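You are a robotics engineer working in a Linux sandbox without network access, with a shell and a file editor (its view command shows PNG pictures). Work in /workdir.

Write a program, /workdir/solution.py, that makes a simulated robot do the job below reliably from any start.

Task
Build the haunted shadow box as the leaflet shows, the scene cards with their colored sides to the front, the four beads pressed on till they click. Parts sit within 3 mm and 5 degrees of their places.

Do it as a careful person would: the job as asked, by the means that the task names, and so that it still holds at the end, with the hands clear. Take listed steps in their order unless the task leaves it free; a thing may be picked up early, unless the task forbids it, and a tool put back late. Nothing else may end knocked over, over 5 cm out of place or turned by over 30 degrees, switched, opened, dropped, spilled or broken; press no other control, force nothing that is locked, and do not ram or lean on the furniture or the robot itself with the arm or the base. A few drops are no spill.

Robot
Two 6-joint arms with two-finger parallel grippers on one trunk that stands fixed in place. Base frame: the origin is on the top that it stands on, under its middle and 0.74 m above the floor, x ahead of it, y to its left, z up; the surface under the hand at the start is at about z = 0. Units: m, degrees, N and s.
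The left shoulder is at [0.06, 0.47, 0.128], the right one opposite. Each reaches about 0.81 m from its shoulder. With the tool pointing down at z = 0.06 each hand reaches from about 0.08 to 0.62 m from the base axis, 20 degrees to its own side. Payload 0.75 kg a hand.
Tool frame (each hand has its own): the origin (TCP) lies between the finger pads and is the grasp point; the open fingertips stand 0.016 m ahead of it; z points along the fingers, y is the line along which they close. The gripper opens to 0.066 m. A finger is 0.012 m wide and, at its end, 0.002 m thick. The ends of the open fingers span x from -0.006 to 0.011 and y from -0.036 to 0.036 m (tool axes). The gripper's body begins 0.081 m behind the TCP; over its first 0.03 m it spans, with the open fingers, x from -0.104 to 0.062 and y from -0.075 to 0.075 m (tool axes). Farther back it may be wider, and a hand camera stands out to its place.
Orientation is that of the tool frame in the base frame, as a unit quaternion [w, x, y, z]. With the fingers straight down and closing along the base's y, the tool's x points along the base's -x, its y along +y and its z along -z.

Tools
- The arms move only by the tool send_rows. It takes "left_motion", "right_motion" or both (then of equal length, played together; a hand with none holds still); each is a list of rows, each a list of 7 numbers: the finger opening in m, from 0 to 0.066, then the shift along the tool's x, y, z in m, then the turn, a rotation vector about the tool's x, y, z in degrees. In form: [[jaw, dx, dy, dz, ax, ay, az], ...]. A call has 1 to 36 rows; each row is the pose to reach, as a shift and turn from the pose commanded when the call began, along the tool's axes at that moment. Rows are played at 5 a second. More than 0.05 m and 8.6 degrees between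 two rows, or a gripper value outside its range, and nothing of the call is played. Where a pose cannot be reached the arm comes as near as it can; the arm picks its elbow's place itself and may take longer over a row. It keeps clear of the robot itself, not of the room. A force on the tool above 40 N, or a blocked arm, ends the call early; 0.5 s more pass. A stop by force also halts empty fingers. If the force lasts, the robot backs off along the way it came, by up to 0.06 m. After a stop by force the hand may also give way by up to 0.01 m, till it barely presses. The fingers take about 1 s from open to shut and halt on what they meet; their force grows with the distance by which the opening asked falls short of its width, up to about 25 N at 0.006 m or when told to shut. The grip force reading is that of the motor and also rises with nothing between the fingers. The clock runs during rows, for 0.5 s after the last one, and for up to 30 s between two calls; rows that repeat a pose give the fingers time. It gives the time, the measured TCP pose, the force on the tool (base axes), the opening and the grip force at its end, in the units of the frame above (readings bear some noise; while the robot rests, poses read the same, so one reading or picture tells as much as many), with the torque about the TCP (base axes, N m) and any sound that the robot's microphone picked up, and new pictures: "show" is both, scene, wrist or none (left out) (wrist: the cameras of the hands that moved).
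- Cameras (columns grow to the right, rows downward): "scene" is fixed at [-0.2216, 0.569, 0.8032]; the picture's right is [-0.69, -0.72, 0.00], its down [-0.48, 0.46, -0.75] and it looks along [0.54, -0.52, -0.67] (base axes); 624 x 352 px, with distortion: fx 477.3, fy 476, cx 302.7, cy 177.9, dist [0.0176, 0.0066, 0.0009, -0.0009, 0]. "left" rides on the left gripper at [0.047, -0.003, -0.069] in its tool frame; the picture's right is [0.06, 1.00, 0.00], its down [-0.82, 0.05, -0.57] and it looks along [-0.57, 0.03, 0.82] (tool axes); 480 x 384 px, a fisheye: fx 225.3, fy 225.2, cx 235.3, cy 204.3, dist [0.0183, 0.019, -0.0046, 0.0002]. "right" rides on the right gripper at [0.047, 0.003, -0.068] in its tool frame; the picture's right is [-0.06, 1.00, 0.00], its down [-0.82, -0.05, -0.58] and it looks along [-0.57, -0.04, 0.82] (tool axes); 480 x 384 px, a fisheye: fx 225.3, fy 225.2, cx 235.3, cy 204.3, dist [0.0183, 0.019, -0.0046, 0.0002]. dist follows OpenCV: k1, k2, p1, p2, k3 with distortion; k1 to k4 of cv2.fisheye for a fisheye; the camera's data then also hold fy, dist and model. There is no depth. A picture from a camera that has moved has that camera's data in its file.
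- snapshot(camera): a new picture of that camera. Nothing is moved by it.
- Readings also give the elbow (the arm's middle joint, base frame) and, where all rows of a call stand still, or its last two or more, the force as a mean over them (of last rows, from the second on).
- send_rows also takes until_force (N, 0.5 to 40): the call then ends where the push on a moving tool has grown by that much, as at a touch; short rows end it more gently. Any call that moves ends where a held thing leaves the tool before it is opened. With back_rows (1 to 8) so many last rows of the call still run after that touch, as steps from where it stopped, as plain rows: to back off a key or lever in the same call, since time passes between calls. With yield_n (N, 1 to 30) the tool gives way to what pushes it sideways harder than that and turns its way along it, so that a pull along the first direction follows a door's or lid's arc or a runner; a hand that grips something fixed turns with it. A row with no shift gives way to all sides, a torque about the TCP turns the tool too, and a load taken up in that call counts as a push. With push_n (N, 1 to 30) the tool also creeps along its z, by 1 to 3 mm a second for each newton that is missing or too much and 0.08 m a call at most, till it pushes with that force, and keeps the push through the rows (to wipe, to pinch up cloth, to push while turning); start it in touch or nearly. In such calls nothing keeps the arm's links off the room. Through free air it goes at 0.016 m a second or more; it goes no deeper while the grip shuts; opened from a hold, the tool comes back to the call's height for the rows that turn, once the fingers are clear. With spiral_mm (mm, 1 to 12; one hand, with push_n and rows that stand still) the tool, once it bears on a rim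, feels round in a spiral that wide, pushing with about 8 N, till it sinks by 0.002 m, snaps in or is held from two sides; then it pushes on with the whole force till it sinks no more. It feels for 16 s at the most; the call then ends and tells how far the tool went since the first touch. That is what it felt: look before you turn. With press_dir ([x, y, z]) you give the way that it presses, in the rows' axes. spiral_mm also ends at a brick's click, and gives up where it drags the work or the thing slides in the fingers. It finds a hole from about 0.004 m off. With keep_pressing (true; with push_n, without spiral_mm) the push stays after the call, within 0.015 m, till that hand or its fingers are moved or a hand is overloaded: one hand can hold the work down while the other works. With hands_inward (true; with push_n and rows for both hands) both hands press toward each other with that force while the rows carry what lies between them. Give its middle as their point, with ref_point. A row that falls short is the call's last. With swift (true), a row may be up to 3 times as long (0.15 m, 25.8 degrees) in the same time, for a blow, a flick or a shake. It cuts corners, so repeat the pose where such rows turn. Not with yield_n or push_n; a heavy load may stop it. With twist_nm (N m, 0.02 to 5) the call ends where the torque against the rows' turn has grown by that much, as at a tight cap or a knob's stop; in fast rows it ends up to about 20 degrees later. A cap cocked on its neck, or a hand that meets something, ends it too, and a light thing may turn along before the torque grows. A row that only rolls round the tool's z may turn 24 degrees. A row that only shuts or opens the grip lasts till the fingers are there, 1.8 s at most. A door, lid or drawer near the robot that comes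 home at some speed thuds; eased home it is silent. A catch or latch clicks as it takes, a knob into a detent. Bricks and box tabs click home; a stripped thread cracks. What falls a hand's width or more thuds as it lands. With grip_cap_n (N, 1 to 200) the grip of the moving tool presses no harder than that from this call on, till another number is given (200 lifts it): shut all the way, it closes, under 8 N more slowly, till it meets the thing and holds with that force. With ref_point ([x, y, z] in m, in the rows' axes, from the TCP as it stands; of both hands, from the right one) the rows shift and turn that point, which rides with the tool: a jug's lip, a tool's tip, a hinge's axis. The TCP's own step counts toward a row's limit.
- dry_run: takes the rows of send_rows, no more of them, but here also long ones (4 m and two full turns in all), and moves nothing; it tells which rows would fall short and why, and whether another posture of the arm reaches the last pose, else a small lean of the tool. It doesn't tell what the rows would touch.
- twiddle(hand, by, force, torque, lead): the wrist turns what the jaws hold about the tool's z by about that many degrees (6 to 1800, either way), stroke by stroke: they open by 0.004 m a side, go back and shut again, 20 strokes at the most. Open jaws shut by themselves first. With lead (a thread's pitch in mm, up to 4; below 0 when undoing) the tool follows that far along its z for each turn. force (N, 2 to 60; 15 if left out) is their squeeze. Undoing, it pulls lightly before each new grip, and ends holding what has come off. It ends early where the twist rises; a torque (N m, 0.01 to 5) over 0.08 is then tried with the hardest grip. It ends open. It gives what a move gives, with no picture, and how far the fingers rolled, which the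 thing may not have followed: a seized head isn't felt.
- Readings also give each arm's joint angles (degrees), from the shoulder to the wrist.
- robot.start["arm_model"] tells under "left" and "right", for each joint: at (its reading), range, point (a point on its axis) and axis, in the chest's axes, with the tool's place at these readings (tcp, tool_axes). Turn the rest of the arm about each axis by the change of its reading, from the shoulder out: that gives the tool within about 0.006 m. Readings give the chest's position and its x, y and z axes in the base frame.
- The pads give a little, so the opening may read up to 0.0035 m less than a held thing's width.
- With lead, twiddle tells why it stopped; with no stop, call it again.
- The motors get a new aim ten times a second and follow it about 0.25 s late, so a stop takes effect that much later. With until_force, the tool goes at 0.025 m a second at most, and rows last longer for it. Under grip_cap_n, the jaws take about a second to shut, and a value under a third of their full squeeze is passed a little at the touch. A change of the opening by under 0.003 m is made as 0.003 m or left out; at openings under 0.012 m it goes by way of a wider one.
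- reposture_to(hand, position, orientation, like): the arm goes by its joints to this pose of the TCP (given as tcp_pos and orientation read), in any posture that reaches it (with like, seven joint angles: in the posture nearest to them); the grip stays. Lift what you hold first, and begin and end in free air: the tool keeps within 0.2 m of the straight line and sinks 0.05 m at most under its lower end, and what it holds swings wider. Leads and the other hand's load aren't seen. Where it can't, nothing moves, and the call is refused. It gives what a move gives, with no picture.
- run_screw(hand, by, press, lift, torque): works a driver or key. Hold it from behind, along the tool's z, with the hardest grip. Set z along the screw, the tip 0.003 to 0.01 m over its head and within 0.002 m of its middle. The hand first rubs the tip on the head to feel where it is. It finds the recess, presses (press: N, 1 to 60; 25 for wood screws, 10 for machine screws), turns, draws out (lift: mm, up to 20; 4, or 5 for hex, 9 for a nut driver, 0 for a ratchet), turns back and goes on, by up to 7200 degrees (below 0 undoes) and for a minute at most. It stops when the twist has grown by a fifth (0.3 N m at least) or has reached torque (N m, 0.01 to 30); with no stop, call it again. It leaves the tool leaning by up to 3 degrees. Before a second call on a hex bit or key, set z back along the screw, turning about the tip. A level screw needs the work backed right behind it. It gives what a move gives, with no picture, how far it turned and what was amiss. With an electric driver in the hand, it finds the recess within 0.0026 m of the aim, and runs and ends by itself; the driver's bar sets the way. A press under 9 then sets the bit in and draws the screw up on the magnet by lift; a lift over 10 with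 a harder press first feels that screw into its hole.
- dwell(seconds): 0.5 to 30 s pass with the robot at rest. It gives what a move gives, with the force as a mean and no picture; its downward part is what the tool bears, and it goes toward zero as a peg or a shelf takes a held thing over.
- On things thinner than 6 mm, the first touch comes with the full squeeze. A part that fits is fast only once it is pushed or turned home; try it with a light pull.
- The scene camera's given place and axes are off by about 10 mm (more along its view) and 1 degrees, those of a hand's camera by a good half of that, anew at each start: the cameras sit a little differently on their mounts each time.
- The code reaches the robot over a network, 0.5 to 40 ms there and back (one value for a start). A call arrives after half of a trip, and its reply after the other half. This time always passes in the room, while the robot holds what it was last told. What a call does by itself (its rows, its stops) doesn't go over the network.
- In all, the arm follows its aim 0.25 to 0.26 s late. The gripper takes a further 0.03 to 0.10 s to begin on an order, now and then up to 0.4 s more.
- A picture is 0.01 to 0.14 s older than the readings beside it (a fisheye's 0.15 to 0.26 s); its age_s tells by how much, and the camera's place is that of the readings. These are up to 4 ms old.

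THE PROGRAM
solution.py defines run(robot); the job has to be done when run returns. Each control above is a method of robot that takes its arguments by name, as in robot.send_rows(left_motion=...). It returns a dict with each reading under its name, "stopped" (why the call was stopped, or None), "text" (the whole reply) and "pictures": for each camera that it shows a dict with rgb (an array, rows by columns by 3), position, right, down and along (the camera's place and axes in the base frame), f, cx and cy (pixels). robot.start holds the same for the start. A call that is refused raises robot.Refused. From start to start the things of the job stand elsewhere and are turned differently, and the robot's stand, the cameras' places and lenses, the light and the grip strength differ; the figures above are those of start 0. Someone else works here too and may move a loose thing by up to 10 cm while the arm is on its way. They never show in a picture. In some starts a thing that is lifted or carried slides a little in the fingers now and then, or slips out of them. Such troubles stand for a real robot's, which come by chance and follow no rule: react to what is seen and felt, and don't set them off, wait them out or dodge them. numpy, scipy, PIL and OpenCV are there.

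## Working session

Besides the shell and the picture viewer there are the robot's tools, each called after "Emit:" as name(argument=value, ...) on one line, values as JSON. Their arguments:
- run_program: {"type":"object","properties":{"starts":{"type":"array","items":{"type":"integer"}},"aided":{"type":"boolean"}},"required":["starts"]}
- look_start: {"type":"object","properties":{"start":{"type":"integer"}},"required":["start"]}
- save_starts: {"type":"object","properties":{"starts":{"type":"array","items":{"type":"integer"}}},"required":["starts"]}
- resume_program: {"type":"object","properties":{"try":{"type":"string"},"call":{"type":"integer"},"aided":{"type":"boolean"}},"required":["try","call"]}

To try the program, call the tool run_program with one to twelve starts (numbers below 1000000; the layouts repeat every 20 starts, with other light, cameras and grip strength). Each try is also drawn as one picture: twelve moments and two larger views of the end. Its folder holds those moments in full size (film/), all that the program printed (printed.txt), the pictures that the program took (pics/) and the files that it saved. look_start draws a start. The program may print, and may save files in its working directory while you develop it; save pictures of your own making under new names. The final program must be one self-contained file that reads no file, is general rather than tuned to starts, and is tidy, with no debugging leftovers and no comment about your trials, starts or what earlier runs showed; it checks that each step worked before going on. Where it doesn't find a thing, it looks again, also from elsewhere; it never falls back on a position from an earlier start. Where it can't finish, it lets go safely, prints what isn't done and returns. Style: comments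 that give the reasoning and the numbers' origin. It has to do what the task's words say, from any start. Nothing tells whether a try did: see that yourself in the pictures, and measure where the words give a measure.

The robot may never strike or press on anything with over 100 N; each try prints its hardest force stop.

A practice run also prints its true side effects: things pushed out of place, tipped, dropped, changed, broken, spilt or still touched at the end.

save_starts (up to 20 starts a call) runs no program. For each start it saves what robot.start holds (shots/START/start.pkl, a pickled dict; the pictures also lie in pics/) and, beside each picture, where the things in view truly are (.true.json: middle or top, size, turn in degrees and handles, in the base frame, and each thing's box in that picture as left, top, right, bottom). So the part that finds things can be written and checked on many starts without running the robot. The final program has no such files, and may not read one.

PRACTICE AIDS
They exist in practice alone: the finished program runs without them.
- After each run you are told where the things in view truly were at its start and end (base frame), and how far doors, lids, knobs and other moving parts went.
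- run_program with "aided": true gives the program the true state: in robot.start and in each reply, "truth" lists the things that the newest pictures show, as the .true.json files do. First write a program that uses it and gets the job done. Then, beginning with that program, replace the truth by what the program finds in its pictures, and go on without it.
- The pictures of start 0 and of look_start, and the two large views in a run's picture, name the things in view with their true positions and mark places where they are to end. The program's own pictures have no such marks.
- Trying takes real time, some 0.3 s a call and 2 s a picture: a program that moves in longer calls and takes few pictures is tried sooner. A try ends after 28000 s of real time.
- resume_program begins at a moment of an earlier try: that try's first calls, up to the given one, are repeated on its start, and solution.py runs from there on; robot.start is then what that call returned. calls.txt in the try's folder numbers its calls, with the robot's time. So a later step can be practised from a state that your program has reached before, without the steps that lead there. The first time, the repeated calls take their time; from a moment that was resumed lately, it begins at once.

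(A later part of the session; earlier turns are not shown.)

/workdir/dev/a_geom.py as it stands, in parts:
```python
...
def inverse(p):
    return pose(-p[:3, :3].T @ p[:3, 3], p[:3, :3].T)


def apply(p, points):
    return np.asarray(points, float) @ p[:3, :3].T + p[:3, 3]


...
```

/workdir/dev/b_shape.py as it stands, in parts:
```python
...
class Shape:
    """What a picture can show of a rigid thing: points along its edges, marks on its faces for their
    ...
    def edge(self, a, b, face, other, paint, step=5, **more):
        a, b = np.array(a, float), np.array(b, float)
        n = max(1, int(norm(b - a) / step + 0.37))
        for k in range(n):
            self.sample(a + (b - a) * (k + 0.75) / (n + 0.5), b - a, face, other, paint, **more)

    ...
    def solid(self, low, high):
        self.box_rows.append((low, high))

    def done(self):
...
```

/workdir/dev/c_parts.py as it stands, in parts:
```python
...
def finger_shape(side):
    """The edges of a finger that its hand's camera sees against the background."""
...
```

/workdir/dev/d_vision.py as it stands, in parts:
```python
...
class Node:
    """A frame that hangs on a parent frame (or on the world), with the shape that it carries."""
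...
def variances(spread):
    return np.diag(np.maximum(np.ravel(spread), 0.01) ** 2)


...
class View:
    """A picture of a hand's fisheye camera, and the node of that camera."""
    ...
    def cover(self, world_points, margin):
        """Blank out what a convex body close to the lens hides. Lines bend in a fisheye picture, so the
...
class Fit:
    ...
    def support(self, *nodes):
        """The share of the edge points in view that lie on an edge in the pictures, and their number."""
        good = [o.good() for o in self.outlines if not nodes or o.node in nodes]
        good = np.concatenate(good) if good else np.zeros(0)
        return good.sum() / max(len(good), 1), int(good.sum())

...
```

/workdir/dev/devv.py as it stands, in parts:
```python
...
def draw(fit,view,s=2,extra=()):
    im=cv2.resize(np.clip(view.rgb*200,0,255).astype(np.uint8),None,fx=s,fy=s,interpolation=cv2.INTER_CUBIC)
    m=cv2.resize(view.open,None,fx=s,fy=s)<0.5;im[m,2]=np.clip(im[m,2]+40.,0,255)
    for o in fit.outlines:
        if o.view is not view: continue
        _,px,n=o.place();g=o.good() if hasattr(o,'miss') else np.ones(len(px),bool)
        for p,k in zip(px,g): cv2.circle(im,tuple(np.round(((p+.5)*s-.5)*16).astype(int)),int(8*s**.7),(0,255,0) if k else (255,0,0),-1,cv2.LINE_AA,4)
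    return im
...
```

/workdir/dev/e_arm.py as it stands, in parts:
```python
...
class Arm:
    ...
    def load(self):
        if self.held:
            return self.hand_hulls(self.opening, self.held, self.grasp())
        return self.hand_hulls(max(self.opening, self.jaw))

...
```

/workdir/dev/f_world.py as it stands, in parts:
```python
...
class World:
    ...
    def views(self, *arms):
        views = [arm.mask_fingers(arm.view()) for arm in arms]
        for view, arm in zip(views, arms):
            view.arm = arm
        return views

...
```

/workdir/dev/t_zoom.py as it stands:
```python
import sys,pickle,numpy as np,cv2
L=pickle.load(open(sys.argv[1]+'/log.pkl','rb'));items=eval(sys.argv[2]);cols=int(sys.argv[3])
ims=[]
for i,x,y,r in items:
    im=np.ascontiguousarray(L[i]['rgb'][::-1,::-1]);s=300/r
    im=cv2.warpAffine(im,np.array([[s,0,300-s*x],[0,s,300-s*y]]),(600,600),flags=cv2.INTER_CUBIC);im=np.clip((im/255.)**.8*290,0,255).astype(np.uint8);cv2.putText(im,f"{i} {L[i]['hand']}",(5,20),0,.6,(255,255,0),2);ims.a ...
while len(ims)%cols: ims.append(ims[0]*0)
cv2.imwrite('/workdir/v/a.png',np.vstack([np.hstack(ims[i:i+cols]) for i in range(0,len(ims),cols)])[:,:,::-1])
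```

View /workdir/runs/013_start1/film.png

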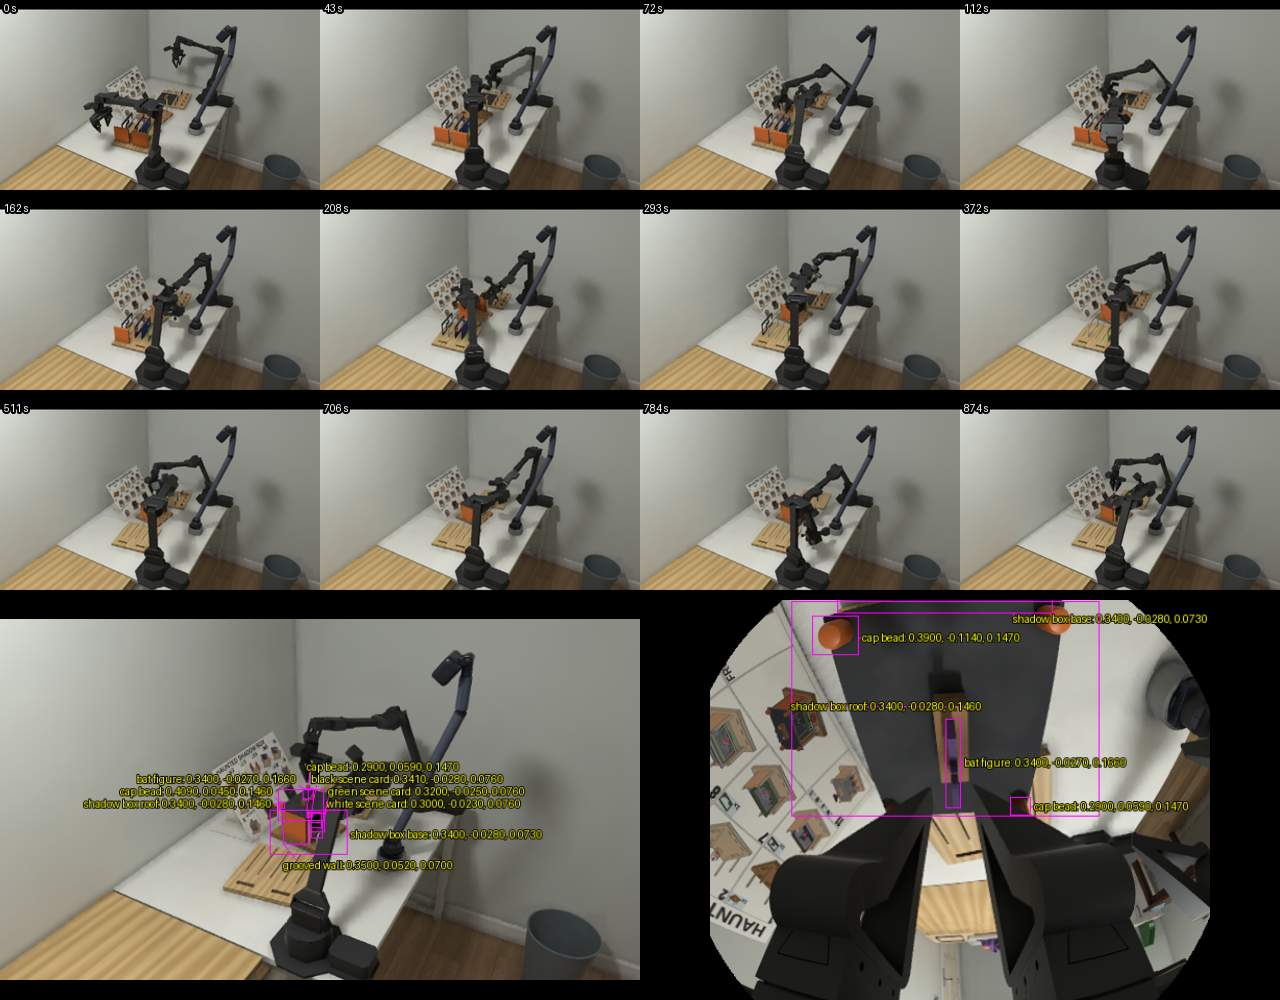

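```bash
cd /workdir/runs; grep -v "^  \[\|^      \|checkpoint" 013_start1/dbg.txt | sed -n '/===== roof/,/===== ghost/p' | cut -c1-110; grep -h "fit pics" 013_start4/dbg.txt | tail -2;  grep -h "fit pics" 013_start6/dbg.txt | tail -2; grep -h "fit pics" 013_start2/dbg.txt | tail -1
```

```text
===== roof
grip roof 19.400000000000002 20 23.5
hover [ 0.41  0.63 17.56 -0.05 -0.06  0.03]
probe [ 0.41  0.17  6.02 -0.09 -0.04 -0.08]
seen [ 0.38  0.1   6.01 -0.06 -0.05 -0.11]
down [ 0.23  0.42  0.8   0.19 -0.16 -0.16]
seen [ 0.33  0.57  0.89  0.17 -0.13 -0.13]
end [ 0.13  0.38 -0.24 -0.06  0.02 -0.04]
===== bead
grip bead 14.9 15.6 24.5
hover [-0.34  0.08 13.61 -0.03 -0.12 -0.28]
probe [ 0.05 -0.05  3.98 -0.07 -0.23 -0.16]
seen [-0.07 -0.29  3.76 -0.02 -0.22 -0.15]
press 4 [-0.38 -0.28  1.42 -0.38 -0.05  0.06] [3.5, 5.8, 5.5] 0.0, 1.0]]
press 10 [-0.3  -0.22  1.19  0.22  0.01 -0.29] [-2.1, -4.7, 8.5] 0.0, 1.0]]
press 16 [-0.41  1.45 -0.3   0.29 -0.06  0.05] [6.8, 11.0, 10.9] 0.0, 1.0]]
press 22 [ 0.06  1.37 -1.12  0.79  0.04 -0.48] [-2.2, -5.3, 16.9] 0.0, 1.0]]
heard: snap
press 28 [ 0.04  1.48 -1.22  0.33 -0.19  0.02] [7.5, 10.0, 17.0] 0.0, 1.0]]
seen [ 0.13  1.43 -1.35  0.25 -0.23  0.03]
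end [-0.27 -0.06  0.8  -0.11 -0.01 -0.  ]
===== bead
grip bead 15.100000000000001 15.6 23.8
hover [ 0.19 -0.04 13.84 -0.44  0.26 -0.04]
probe [-0.61  0.05  5.28 -0.35  0.19 -0.05]
seen [-0.49  0.06  5.23 -0.35  0.27 -0.04]
press 4 [-0.82  0.33  1.38  0.12  0.21 -0.09] [1.4, 1.0, 9.7] 0.0, 1.0]]
press 10 [-0.76  0.19  1.29 -0.03  0.23  0.18] [2.5, 2.5, 12.3] 0.0, 1.0]]
press 16 [ 0.59  0.26 -2.27  0.01 -0.26 -0.22] [2.3, 1.3, 12.4] 0.0, 1.0]]
press 22 [ 0.66  0.24 -2.19 -0.01 -0.42  0.14] [-1.4, -2.0, 4.7] 0.0, 1.0]]
press 28 [ 0.57  0.26 -2.27  0.02 -0.21 -0.17] [-0.1, -1.2, 12.7] 02, 0.0001, 1.0]]
seen [ 0.43  0.22 -2.46 -0.02 -0.19 -0.16]
end [-0.16 -0.26 -0.27  0.01 -0.08  0.  ]
===== bead
grip bead 14.6 15.6 23.9
hover [-0.19 -0.43 12.14 -0.29 -0.24  0.06]
probe [-0.12 -0.05  4.32 -0.27 -0.19  0.15]
seen [ 0.02 -0.2   4.28 -0.41 -0.01  0.15]
press 4 [-0.73 -0.43  1.08 -0.24  0.23  0.18] [0.8, 1.5, 9.8] 0.0, 1.0]]
press 10 [-0.59 -0.33  1.06 -0.08  0.2  -0.11] [0.2, 1.1, 10.8] 0.0, 1.0]]
press 16 [ 0.36  0.08  0.72  0.08 -0.05  0.25] [1.2, 4.0, 12.4] 0.0, 1.0]]
press 22 [ 1.26  0.61 -2.67  0.23 -0.52 -0.06] [1.6, 3.7, 18.2] 0.0, 1.0]]
press 28 [ 1.56  0.69 -2.69  0.32 -0.57 -0.06] [2.3, 6.3, 14.8] 0.0, 1.0]]
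seen [ 1.52  0.81 -2.56  0.31 -0.46 -0.04]
end [ 0.25  0.75  1.34 -0.26  0.02  0.  ]
===== bead
grip bead 15.100000000000001 15.6 24.5
hover [-0.31 -0.37 14.2   0.1  -0.06  0.07]
probe [-0.55 -0.23  4.36  0.09  0.06  0.04]
seen [-0.49 -0.37  4.2   0.05 -0.36  0.04]
press 4 [-0.8  -0.46  1.43  0.1   0.04 -0.  ] [0.5, 1.7, 8.6] 0.0, 1.0]]
press 10 [-0.92 -0.1   1.15  0.1   0.24  0.04] [0.7, 1.3, 11.6] 0.0, 1.0]]
press 16 [-0.37 -0.34 -3.14 -0.44 -0.2   0.04] [0.8, 2.5, 14.6] 0.0, 1.0]]
press 22 [-0.21 -0.34 -3.12 -0.24 -0.12  0.04] [2.4, 4.8, 10.5] 0.0, 1.0]]
press 28 [-0.1  -0.39 -3.13 -0.25 -0.2   0.05] [0.7, 1.5, 11.2] 0.0, 1.0]]
seen [-0.11 -0.45 -3.19 -0.42 -0.04  0.06]
end [-0.34  0.49  1.64 -0.22 -0.02 -0.  ]
===== pumpkin
grip pumpkin 37.8 39.4 24.3
hover [-0.06 -0.43 19.33 -0.26  0.49 -0.01]
probe [ 0.59  0.62 12.09  0.19  0.16 -0.03]
hover [ 0.08  0.22 16.71 -0.    0.14  0.21]
probe [-0.11  0.22  8.26  0.19  0.    0.33]
seen [-0.36  0.31  8.16  0.16  0.34  0.31]
down [-0.61  0.1   0.4   0.05  0.3   0.08]
seen [-0.58  0.23  0.46  0.08  0.62  0.07]
end [-0.32 -0.19  0.34  0.05 -0.11 -0.15]
===== ghost
  [106] fit pics [32, 33] base:0.88/280 candle:0.89/32 candle:0.96/49
  [116] fit pics [34, 35] base:0.87/269 candle:0.86/31 candle:0.92/47
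  [230] fit pics [80, 81] base:0.79/143 candle:1.00/28 candle:1.00/29 wall:0.92/126 wall:0.95/58 blue card:0.89/16 purple card:0.24/19
  [235] fit pics [82, 83] base:0.77/139 candle:1.00/28 candle:1.00/29 wall:0.94/126 wall:0.94/59 blue card:0.94/17 purple card:0.27/21
  [394] fit pics [146] tray:1.00/39 bead:0.18/4 bead:0.77/17 ghost:0.88/22 cat:0.76/28 bat:0.78/38
```

```bash
cd /workdir/runs; python -c "
import cv2,numpy as np
f=['013_start4/fit/034_left.jpg','013_start4/fit/035_right.jpg','013_start6/fit/082_right.jpg','013_start6/fit/083_left.jpg']
im=[cv2.imread(x) for x in f];cv2.imwrite('../v/a.png',np.vstack([np.hstack(im[:2]),np.hstack(im[2:])]))"; grep -A22 "===== purple" 013_start6/dbg.txt | cut -c1-200
```

```text
===== purple card
  [198] t=267.7 left rows 31 at [324.  257.9 172.6] err [-0.61 -0.49 -0.83] rot 0.09 F [ 0.4 -0.2  1.9] jaw 65.6 
  [199] fit pics [71] rack:0.93/42 purple card:1.00/36 black card:0.76/50 green card:0.86/43 white card:0.39/35
  [200] t=269.7 left rows 5 at [324.2 247.6 140.2] err [ 0.84  1.08 -0.17] rot 0.19 F [1.1 0.4 2.5] jaw 13.8 
  [201] t=270.6 left rows 1 at [323.3 246.7 140.2] err [-0.12  0.15 -0.41] rot 0.28 F [ 0.7  0.  -1.5] jaw 13.8 
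  [202] t=272.3 left rows 5 at [322.8 238.7 116.7] err [ 0.43  0.64 -0.21] rot 0.21 F [2.1 0.4 1.5] jaw 13.8 
grip purple card 1.9 3 33.2
  [204] t=275.3 left rows 6 at [323.  238.6 138.2] err [ 0.31 -0.02 -0.26] rot 0.09 F [ 0.2  0.3 -3.5] jaw 2.6 contact
  [205] t=282.1 right rows 29 at [ 344.7 -366.2  285.9] err [0.39 0.48 1.76] rot 0.49 F [-1.7  1.   0.5] jaw 65.9 
  [206] t=286.2 left rows 17 at [313.2   7.7 267.2] err [ 0.9   1.58 -3.18] rot 0.53 F [-4.5  7.  -4.9] jaw 1.9 
  [207] t=293.8 right rows 34 at [255.8 -53.5 160. ] err [ 2.67 -1.57  0.09] rot 0.42 F [ 0.  -2.1  1.1] jaw 65.9 
  [209] fit pics [72, 73] base:0.76/146 candle:1.00/28 candle:1.00/29 wall:0.92/142 wall:0.69/54 blue card:0.71/30 purple card:0.30/20
       palm [-0.06 -0.37 -0.07  0.01  0.01  0.01] +- [1.81 1.71 0.68 0.09 0.06 0.2 ]
       pinch [ 1.36 -0.15  0.34 -0.75  1.04  1.48] +- [0.98 0.12 1.12 0.54 0.76 0.2 ]
  [210] t=294.8 left rows 1 at [311.8   4.7 276.1] err [-0.7  -0.41  4.78] rot 1.0 F [ 2.7 -3.   0. ] jaw 1.9 
  [211] t=296.0 left rows 1 at [311.5   5.1 272.2] err [-0.98 -0.01  0.89] rot 0.2 F [-3.4  6.6 -4.4] jaw 1.9 
  [212] t=298.0 left rows 6 at [311.9   5.9 250.5] err [-0.51  0.8   1.22] rot 0.19 F [ 5.4 -7.6  3.3] jaw 1.9 
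  [214] fit pics [74, 75] base:0.79/140 candle:1.00/28 candle:1.00/29 wall:0.90/123 wall:0.90/56 blue card:1.00/18 purple card:0.24/19
       palm [-0.13 -0.26 -0.02 -0.06 -0.04 -0.02] +- [1.79 1.71 0.72 0.09 0.06 0.2 ]
       pinch [ 0.43 -0.02  0.1  -0.07 -0.26  0.02] +- [0.92 0.12 1.16 0.44 0.74 0.18]
  [215] t=299.0 left rows 1 at [312.3   4.5 247.7] err [-0.24 -0.1   0.19] rot 0.18 F [-5.2  7.3 -4.9] jaw 1.9 
hover [ -0.11  -0.23 113.23  -0.06   0.01   0.17]
  [216] t=300.9 left rows 6 at [311.4   5.7 248.3] err [-0.94  1.01  9.82] rot 1.35 F [ 4.4 -6.   7.7] jaw 1.9 contact
```

View /workdir/v/a.png

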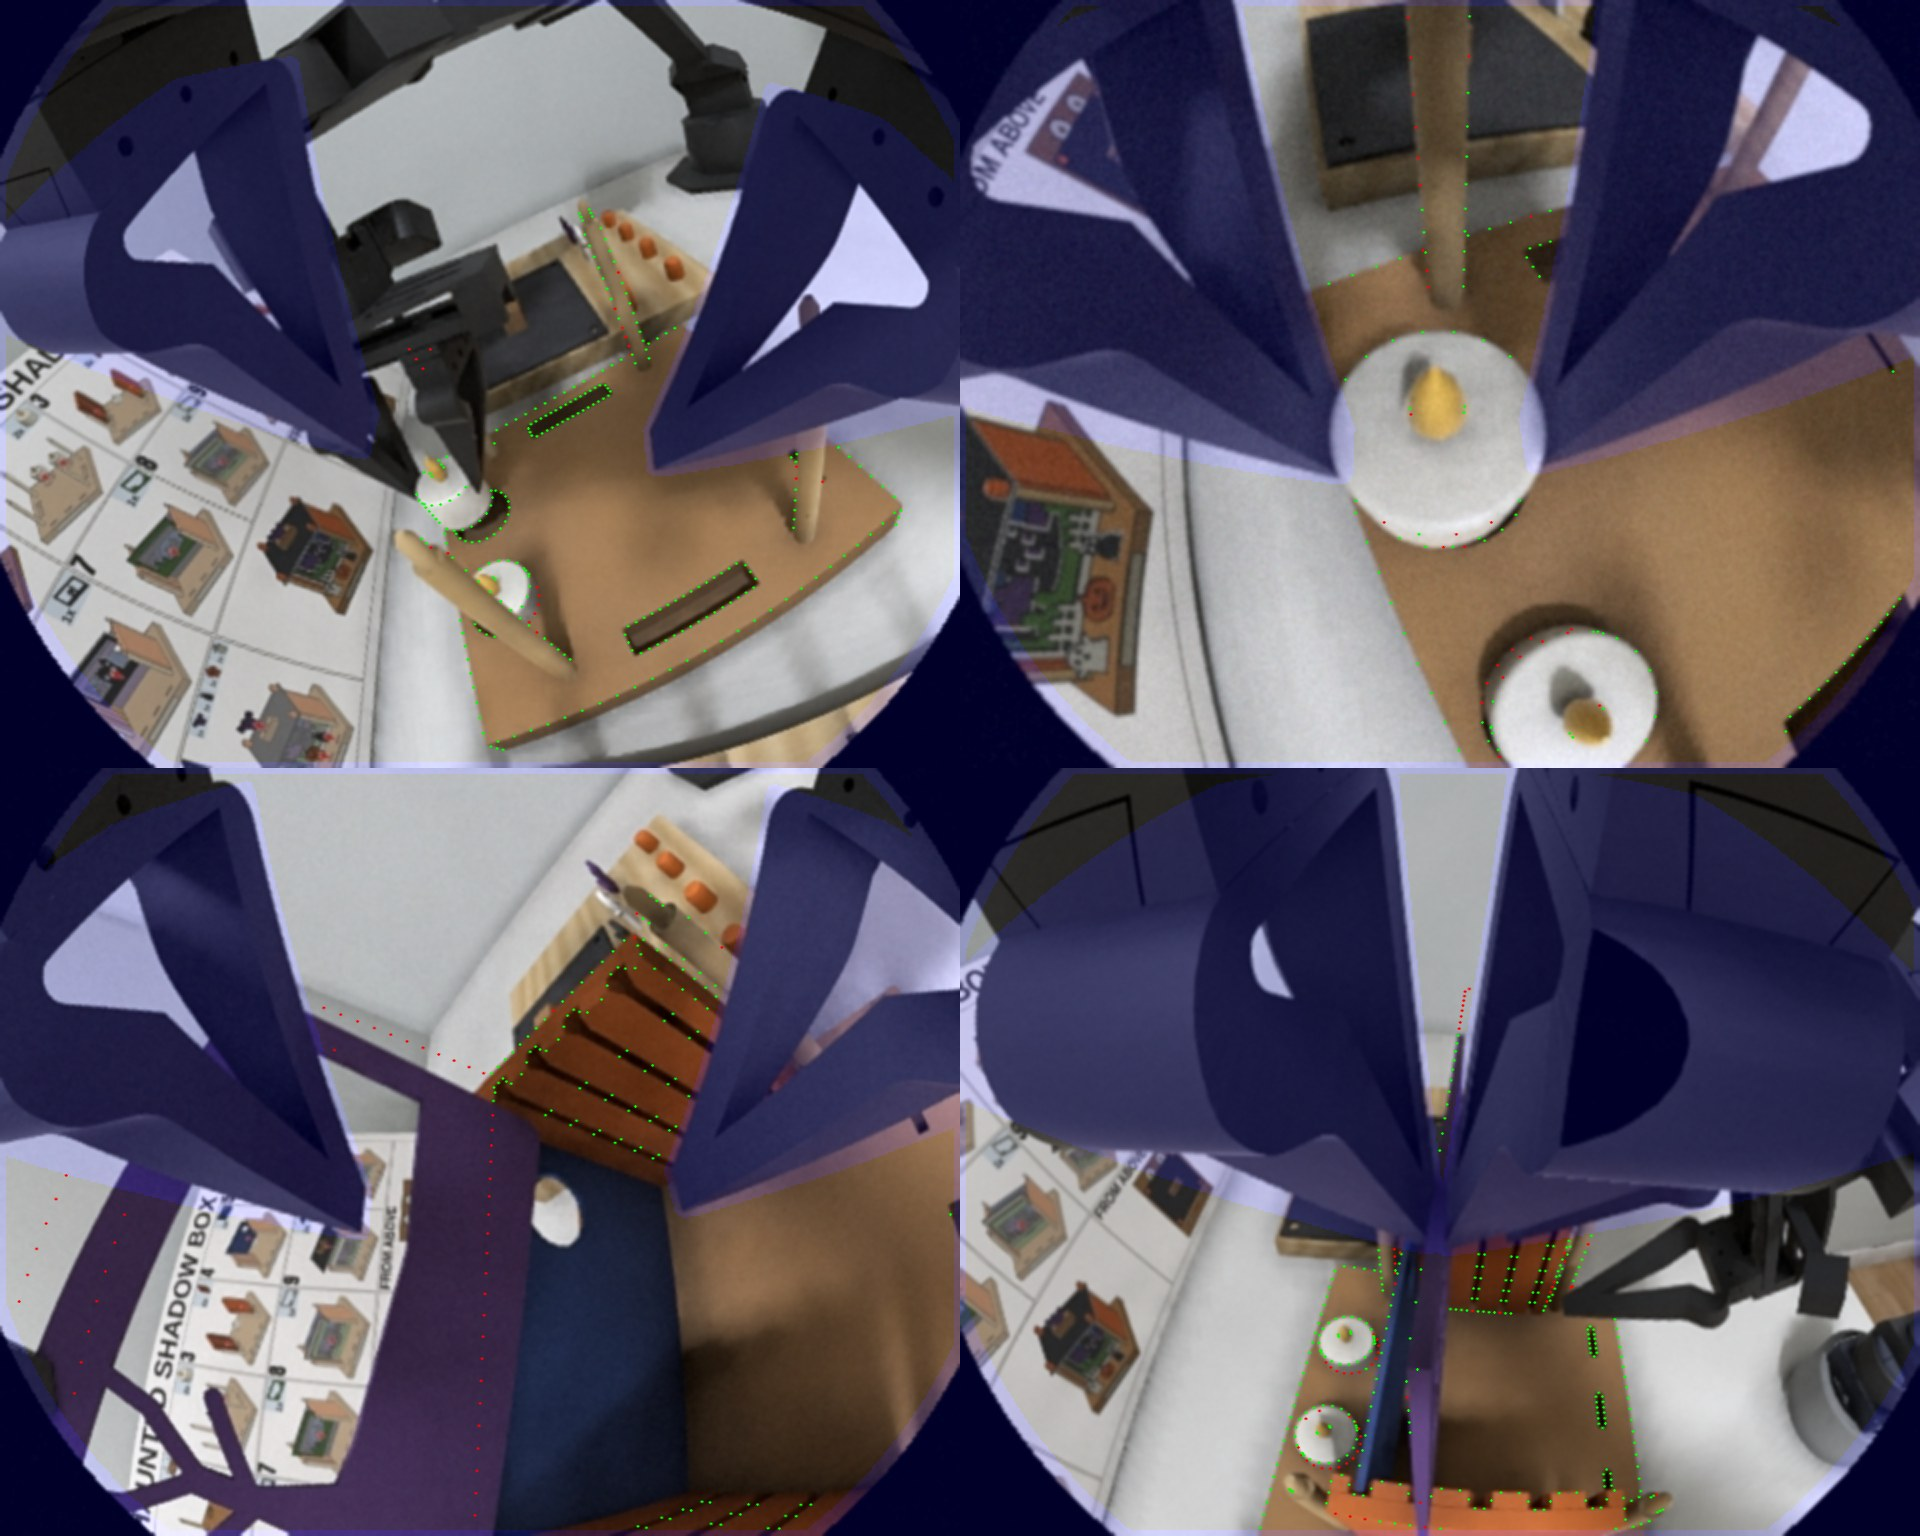

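```bash
cd /workdir/dev; cat > t_b.py <<'E'
import pickle,re
from e_arm import *
np.set_printoptions(precision=1,suppress=True,linewidth=200)
for run,idx in (('013_start4',[29,31,33,35]),('012_start4',[-1,-3,-5])):
    L=pickle.load(open(f'../runs/{run}/log.pkl','rb'))
    for i in idx:
        P=L[i].get('poses')
        if not P: continue
        base=[m for n,m in P if n=='base'][0];palm=[m for n,m in P if n=='palm'][1]
        print(run,i,apply(inverse(palm)@base,[60,-80,146 if run[2]=='3' else 143]),'tool z',palm[:3,2]*10)
import glob
for f in sorted(glob.glob('../runs/013*/dbg.txt')):
    for l in open(f):
        if l.startswith('====='): name=l[6:].strip()
        if l.startswith('hover'): h=np.fromstring(l[7:-2],sep=' ')
        if l.startswith('probe') and name in('wall','pumpkin','ghost','cat','bat','candle'): p=np.fromstring(l[7:-2],sep=' ');print(f[17:19],name,h,p,'IN' if p[2]<11 else '')
E
python t_b.py; python t_zoom.py ../runs/013_start4 "[(34,215,150,90),(24,215,150,110)]" 2
```

```text
013_start4 29 [-35.6  -0.4 -84.2] tool z [ 0.2  1.2 -9.9]
013_start4 31 [-37.6  -2.1 -84.3] tool z [ 0.2  1.2 -9.9]
013_start4 33 [-37.6  -2.  -84.4] tool z [ 0.3  1.2 -9.9]
013_start4 35 [-37.8  -2.1 -84.3] tool z [ 0.4  1.3 -9.9]
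012_start4 -1 [-38.6  17.9 -95.5] tool z [ 0.6  1.2 -9.9]
012_start4 -3 [-35.1  16.6 -91.4] tool z [  0.4   0.9 -10. ]
012_start4 -5 [-36.3  18.1 -79.1] tool z [ 0.6  1.  -9.9]
1/ candle [ 0.4  0.1 18.4 -0.2  0.1 -0.1] [ 0.4  0.2  7.4 -0.2  0.2 -0.2] IN
1/ candle [ 0.4  0.2 19.1 -0.2 -0.3 -0.1] [ 1.1 -0.4  7.7 -0.3 -0.4 -0. ] IN
1/ wall [-0.3 -1.3 17.8 -0.4 -0.1  0.1] [-1.7 -1.9 14.  -0.9  0.5  0.3] 
1/ wall [ 0.8  1.3 16.1  0.2 -0.3  0.1] [ 0.7  0.3  7.3  0.4 -0.3  0.2] IN
1/ wall [ 0.5  0.8 18.   0.1  0.1  0. ] [0.4 0.7 9.5 0.1 0.1 0.1] IN
1/ pumpkin [-0.1 -0.4 19.3 -0.3  0.5 -0. ] [ 0.6  0.6 12.1  0.2  0.2 -0. ] 
1/ pumpkin [ 0.1  0.2 16.7 -0.   0.1  0.2] [-0.1  0.2  8.3  0.2  0.   0.3] IN
1/ ghost [ 0.7  0.4 17.5  0.3  0.1 -0.2] [0.1 0.2 8.6 0.1 0.1 0. ] IN
1/ cat [ 0.4 -1.1 19.7 -0.5 -0.1 -0.2] [-0.1  0.1  9.  -0.6  0.1 -0.1] IN
1/ bat [-0.2  0.7 18.2  0.3  0.1  0. ] [-0.5 -0.2 14.1  0.8 -0.1 -0. ] 
1/ bat [ 0.3 -0.  16.7  0.  -0.   0.1] [ 0.7  0.   6.8 -0.  -0.1  0.2] IN
2/ candle [ 0.3 -0.2 17.8  0.2  0.   0. ] [ 0.  -0.4  8.3  0.4  0.  -0.1] IN
2/ candle [-0.2 -0.4 19.   0.2 -0.2  0.1] [-0.4  0.2  7.9  0.2 -0.2  0.2] IN
2/ wall [ 0.  -0.3 18.5  0.2 -0.   0.1] [ 0.5  0.1  7.4  0.2 -0.1 -0. ] IN
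2/ wall [-1.5 -0.5 18.5  0.   0.4  0. ] [0.5 0.5 7.3 0.2 0.5 0. ] IN
3/ candle [ 0.4  0.3 18.6  0.1  0.4  0. ] [-0.1 -0.1  7.2 -0.   0.4  0.2] IN
3/ candle [-0.2 -0.1 17.7  0.3  0.   0. ] [-0.1 -0.5  7.1  0.2  0.  -0. ] IN
3/ wall [ 0.1 -0.6 17.3 -0.2  0.1 -0.1] [-1.3 -2.4 14.2 -0.8  0.5  0.1] 
3/ wall [ 1.1  0.1 19.3  0.2 -0.5  0.1] [-1.4 -0.8 13.2 -0.1  0.1 -0. ] 
3/ wall [ 0.   0.1 17.  -0.1  0.  -0.1] [-2.9 -2.  13.8 -0.7  0.7 -0. ] 
3/ wall [-0.8 -0.5 17.3 -0.1  0.  -0.1] [-2.6 -1.  13.8 -0.1  0.7  0.1] 
4/ candle [ 0.3 -0.3 17.4  0.3  0.3  0.2] [0.5 1.  5.8 0.2 0.3 0.2] IN
4/ candle [-0.6 -2.9 28.7 -1.3  0.2 -0. ] [-1.6 -5.7 30.9 -3.9  0.7  0.2] 
4/ candle [-1.1 -1.9 28.3 -1.2  0.2 -0.1] [-2.1 -6.4 30.6 -3.8  0.8 -0.1] 
4/ candle [-1.2 -1.4 28.3 -0.8  0.2 -0. ] [-1.3 -5.7 30.3 -3.6  0.6  0.2] 
4/ candle [-1.4 -1.2 28.1 -0.8  0.3  0. ] [-2.2 -6.5 30.3 -3.4  0.8  0.1] 
6/ candle [-0.  -0.5 19.  -0.3  0.   0.1] [-0.2 -0.1  7.3 -0.2  0.1  0.1] IN
6/ candle [-0.1  0.1 15.7 -0.2 -0.2 -0. ] [-0.1  0.4  7.6 -0.  -0.2 -0.1] IN
6/ wall [ 0.5  1.  18.1  0.1 -0.1 -0.1] [-0.9 -2.1 13.6 -0.3  0.2  0.3] 
6/ wall [ 0.2  1.5 15.6 -0.1 -0.2 -0.2] [ 0.7  1.   7.2  0.3 -0.3 -0.2] IN
6/ wall [ 0.4  0.1 18.6  0.1 -0.1  0.1] [ 0.6  0.1  8.2  0.1 -0.1  0.1] IN
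7/ candle [ 0.1  0.1 18.9  0.7  0.4 -0.2] [-0.1 -0.5  9.1  0.8  0.4  0. ] IN
7/ candle [-0.1 -0.2 16.3  0.1 -0.1  0.1] [ 0.8  0.2  7.7  0.  -0.1  0.1] IN
7/ wall [ 0.6  0.  16.2 -0.1 -0.2 -0. ] [ 0.3  1.1  7.5 -0.1 -0.4  0.1] IN
7/ wall [ 0.7 -0.3 18.6 -0.2 -0.1 -0. ] [ 0.8 -0.1  6.9 -0.1 -0.1 -0. ] IN
```

View /workdir/v/a.png

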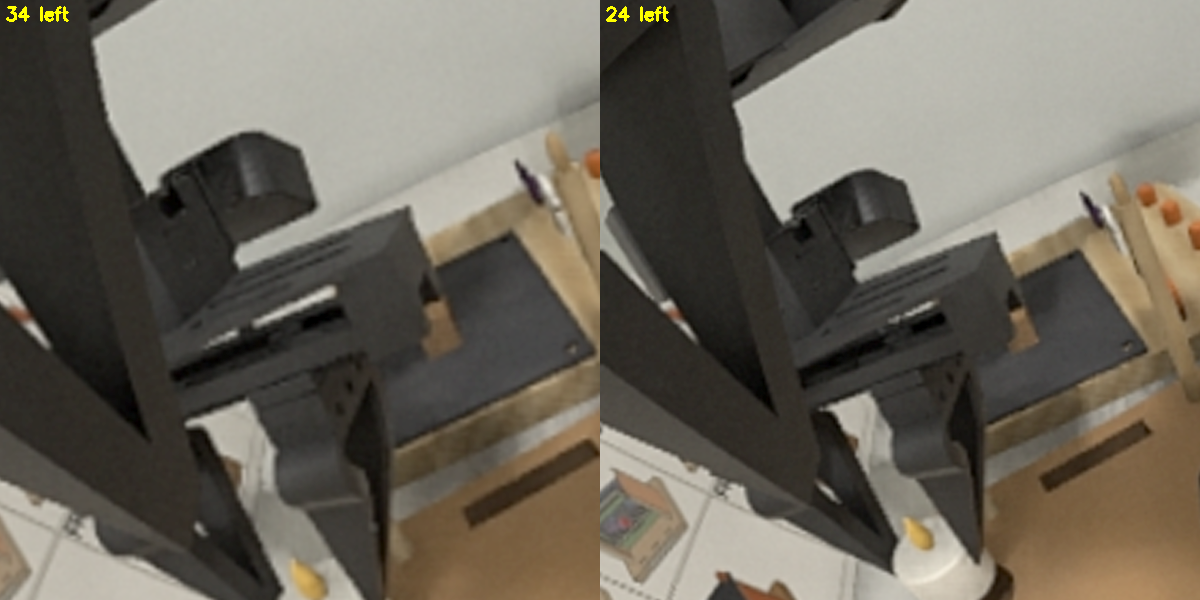

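```bash
cd /workdir/dev; cat > t_b.py <<'E'
import glob,numpy as np,collections
np.set_printoptions(precision=2,suppress=True,linewidth=200)
D=collections.defaultdict(list)
for f in sorted(glob.glob('../runs/013*/dbg.txt')):
    for l in open(f):
        if l.startswith('====='): name=l[6:].strip()
        if l.startswith('end '): D[name].append(np.fromstring(l[5:-2],sep=' '))
for k,v in D.items(): print(k,len(v),np.mean(v,0),np.std(v,0))
E
python t_b.py; cat > t_wall.py <<'E'
import pickle,lib,cv2,devv,c_parts,sys,glob
from f_world import *
def mk(p):
    cam=Node('cam',p['cam'].copy());v=View(p,cam);k=0 if p['hand']=='left' else 1
    fs=[m for n,m in p['poses'] if n=='finger'][2*k:2*k+2]
    for f,s in zip(fs,(-1,1)): v.cover(apply(f,FINGER*[1,s,1]),2)
    return v
g=dict(tx=30,ty=7,tz=14,ox=0,oy=0,wx=50,wy=7,gw=1.8,gx=0,h=110,fl=3.8,gd=-1)
def shape(g):
    s=Shape();top=g['h'];T=g['tz'];tx,ty,wx,wy=g['tx'],g['ty'],g['wx'],g['wy'];o=np.array([g['ox'],g['oy'],0])
    s.edge((-wx, wy, top), (wx, wy, top), Z, Y, "orange")
    for k in (-1, 1):
        s.edge((wx * k, -wy, top), (wx * k, wy, top), Z, k * X, "orange", 4)
        s.edge((wx * k, -wy, 0), (wx * k, wy, 0), -Z, k * X, "orange", 4)
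        s.edge(o+(-tx, ty * k, -T), o+(tx, ty * k, -T), -Z, k * Y, "wood", 3)
        s.edge(o+(tx * k, -ty, -T), o+(tx * k, ty, -T), -Z, k * X, "wood", 3)
        for j in (-1, 1):
            s.edge((wx * k, wy * j, 0), (wx * k, wy * j, top), k * X, j * Y, "orange", 6, width=14)
            s.edge((wx * k, wy * j, 0), (0, wy * j, 0), -Z, j * Y, "orange")
            s.edge(o+(tx * k, ty * j, 0), o+(tx * k, ty * j, -T), k * X, j * Y, "wood", 3, width=14)
    for x in np.arange(-40, 41, 20)+g['gx']:
        for k in (-1, 1):
            s.edge((x + g['gw'] * k, -wy, 5), (x + g['gw'] * k, -wy, top - 12), -Y, -k * X, "orange", 14, dark=1)
            s.edge((x + g['fl'] * k, -wy, top), (x + g['fl'] * k, g['gd'], top), Z, -k * X, "orange", 4, dark=1)
            s.edge((x + 3.8 * k, -wy, top), (x + 10 * k, -wy, top), Z, -Y, "orange", 4)
        s.edge((x - 3.8, g['gd'], top), (x + 3.8, g['gd'], top), Z, -Y, "orange", 4, dark=1)
    s.solid((-50, -7, 0), (50, 7, 110));s.solid((-30, -7, -14), (30, 7, 0))
    return s.done()
ws=[];fits=[]
for r in sorted(glob.glob('../runs/013*')):
  L=pickle.load(open(r+'/log.pkl','rb'))
  for p in L[20:64]:
    if 'poses' not in p: continue
    for m in [m for n,m in p['poses'] if n=='wall']:
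      if 36<m[2,3] and p['opening']>40:
        v=mk(p);w=Node('wall',m.copy(),None,shape(g));sc=[w]+[Node('f',x,None,finger_shape(s)) for x,s in zip([m for n,m in p['poses'] if n=='finger'][(2 if p['hand']=='left' else 0):][:2],(-1,1))]
        f=Fit([v],[w],[w],variances([1,1,1,.5,.5,.5]),sc).run()
        if f.support()[1]>80: fits.append(f);ws.append(w)
def build(g):
    s=shape(g)
    for w in ws:w.shape=s
print(len(fits));devv.ba(fits,build,g,['tx','ty','tz','ox','oy','wx','wy','gw','gx','fl'],iters=5)
cv2.imwrite('/workdir/v/a.png',np.hstack([devv.draw(f,f.views[0],3)[::-1,::-1][150:1100,400:1040] for f in fits[1:12:4]])[:,:,::-1])
E
python t_wall.py
```

```text
candle 11 [ 0.01 -0.05 -0.03  0.08 -0.06  0.  ] [0.75 0.71 0.22 0.47 0.3  0.  ]
wall 8 [-0.02 -0.1   0.19 -0.06 -0.02 -0.02] [0.25 0.58 0.09 0.27 0.12 0.22]
blue card 4 [0.03 0.   0.   0.01 0.05 0.06] [0.09 0.   0.15 0.05 0.18 0.19]
purple card 3 [-0.15  0.14  0.62  0.    0.08  0.06] [0.04 0.49 0.13 0.06 0.06 0.11]
black card 3 [-0.1   0.41  0.54  0.04  0.05 -0.01] [0.35 0.24 0.12 0.04 0.1  0.15]
green card 3 [-0.33  0.12  0.42  0.06  0.13 -0.03] [0.27 0.66 0.16 0.11 0.08 0.13]
white card 3 [-0.55  0.19  0.48  0.09  0.11 -0.02] [0.09 0.19 0.12 0.07 0.1  0.03]
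roof 2 [ 0.21  0.36 -0.11  0.04  0.06 -0.1 ] [0.08 0.02 0.12 0.1  0.03 0.06]
bead 6 [-0.02  0.19  0.44 -0.12 -0.09  0.  ] [0.24 0.34 0.86 0.09 0.11 0.  ]
pumpkin 1 [-0.32 -0.19  0.34  0.05 -0.11 -0.15] [0. 0. 0. 0. 0. 0.]
ghost 1 [-0.45  0.41 -0.01 -0.02  0.33  0.33] [0. 0. 0. 0. 0. 0.]
cat 1 [-0.21 -0.03  1.23  0.01  0.16  0.32] [0. 0. 0. 0. 0. 0.]
bat 1 [ 0.17  0.17  0.6  -0.17  0.05  0.11] [0. 0. 0. 0. 0. 0.]
28
rms 0.266 tx=29.78±2.13 ty=6.55±0.34 tz=13.16±0.45 ox=0.14±2.13 oy=-0.02±0.34 wx=49.95±0.05 wy=6.90±0.03 gw=1.84±0.03 gx=0.09±0.05 fl=3.91±0.07
```

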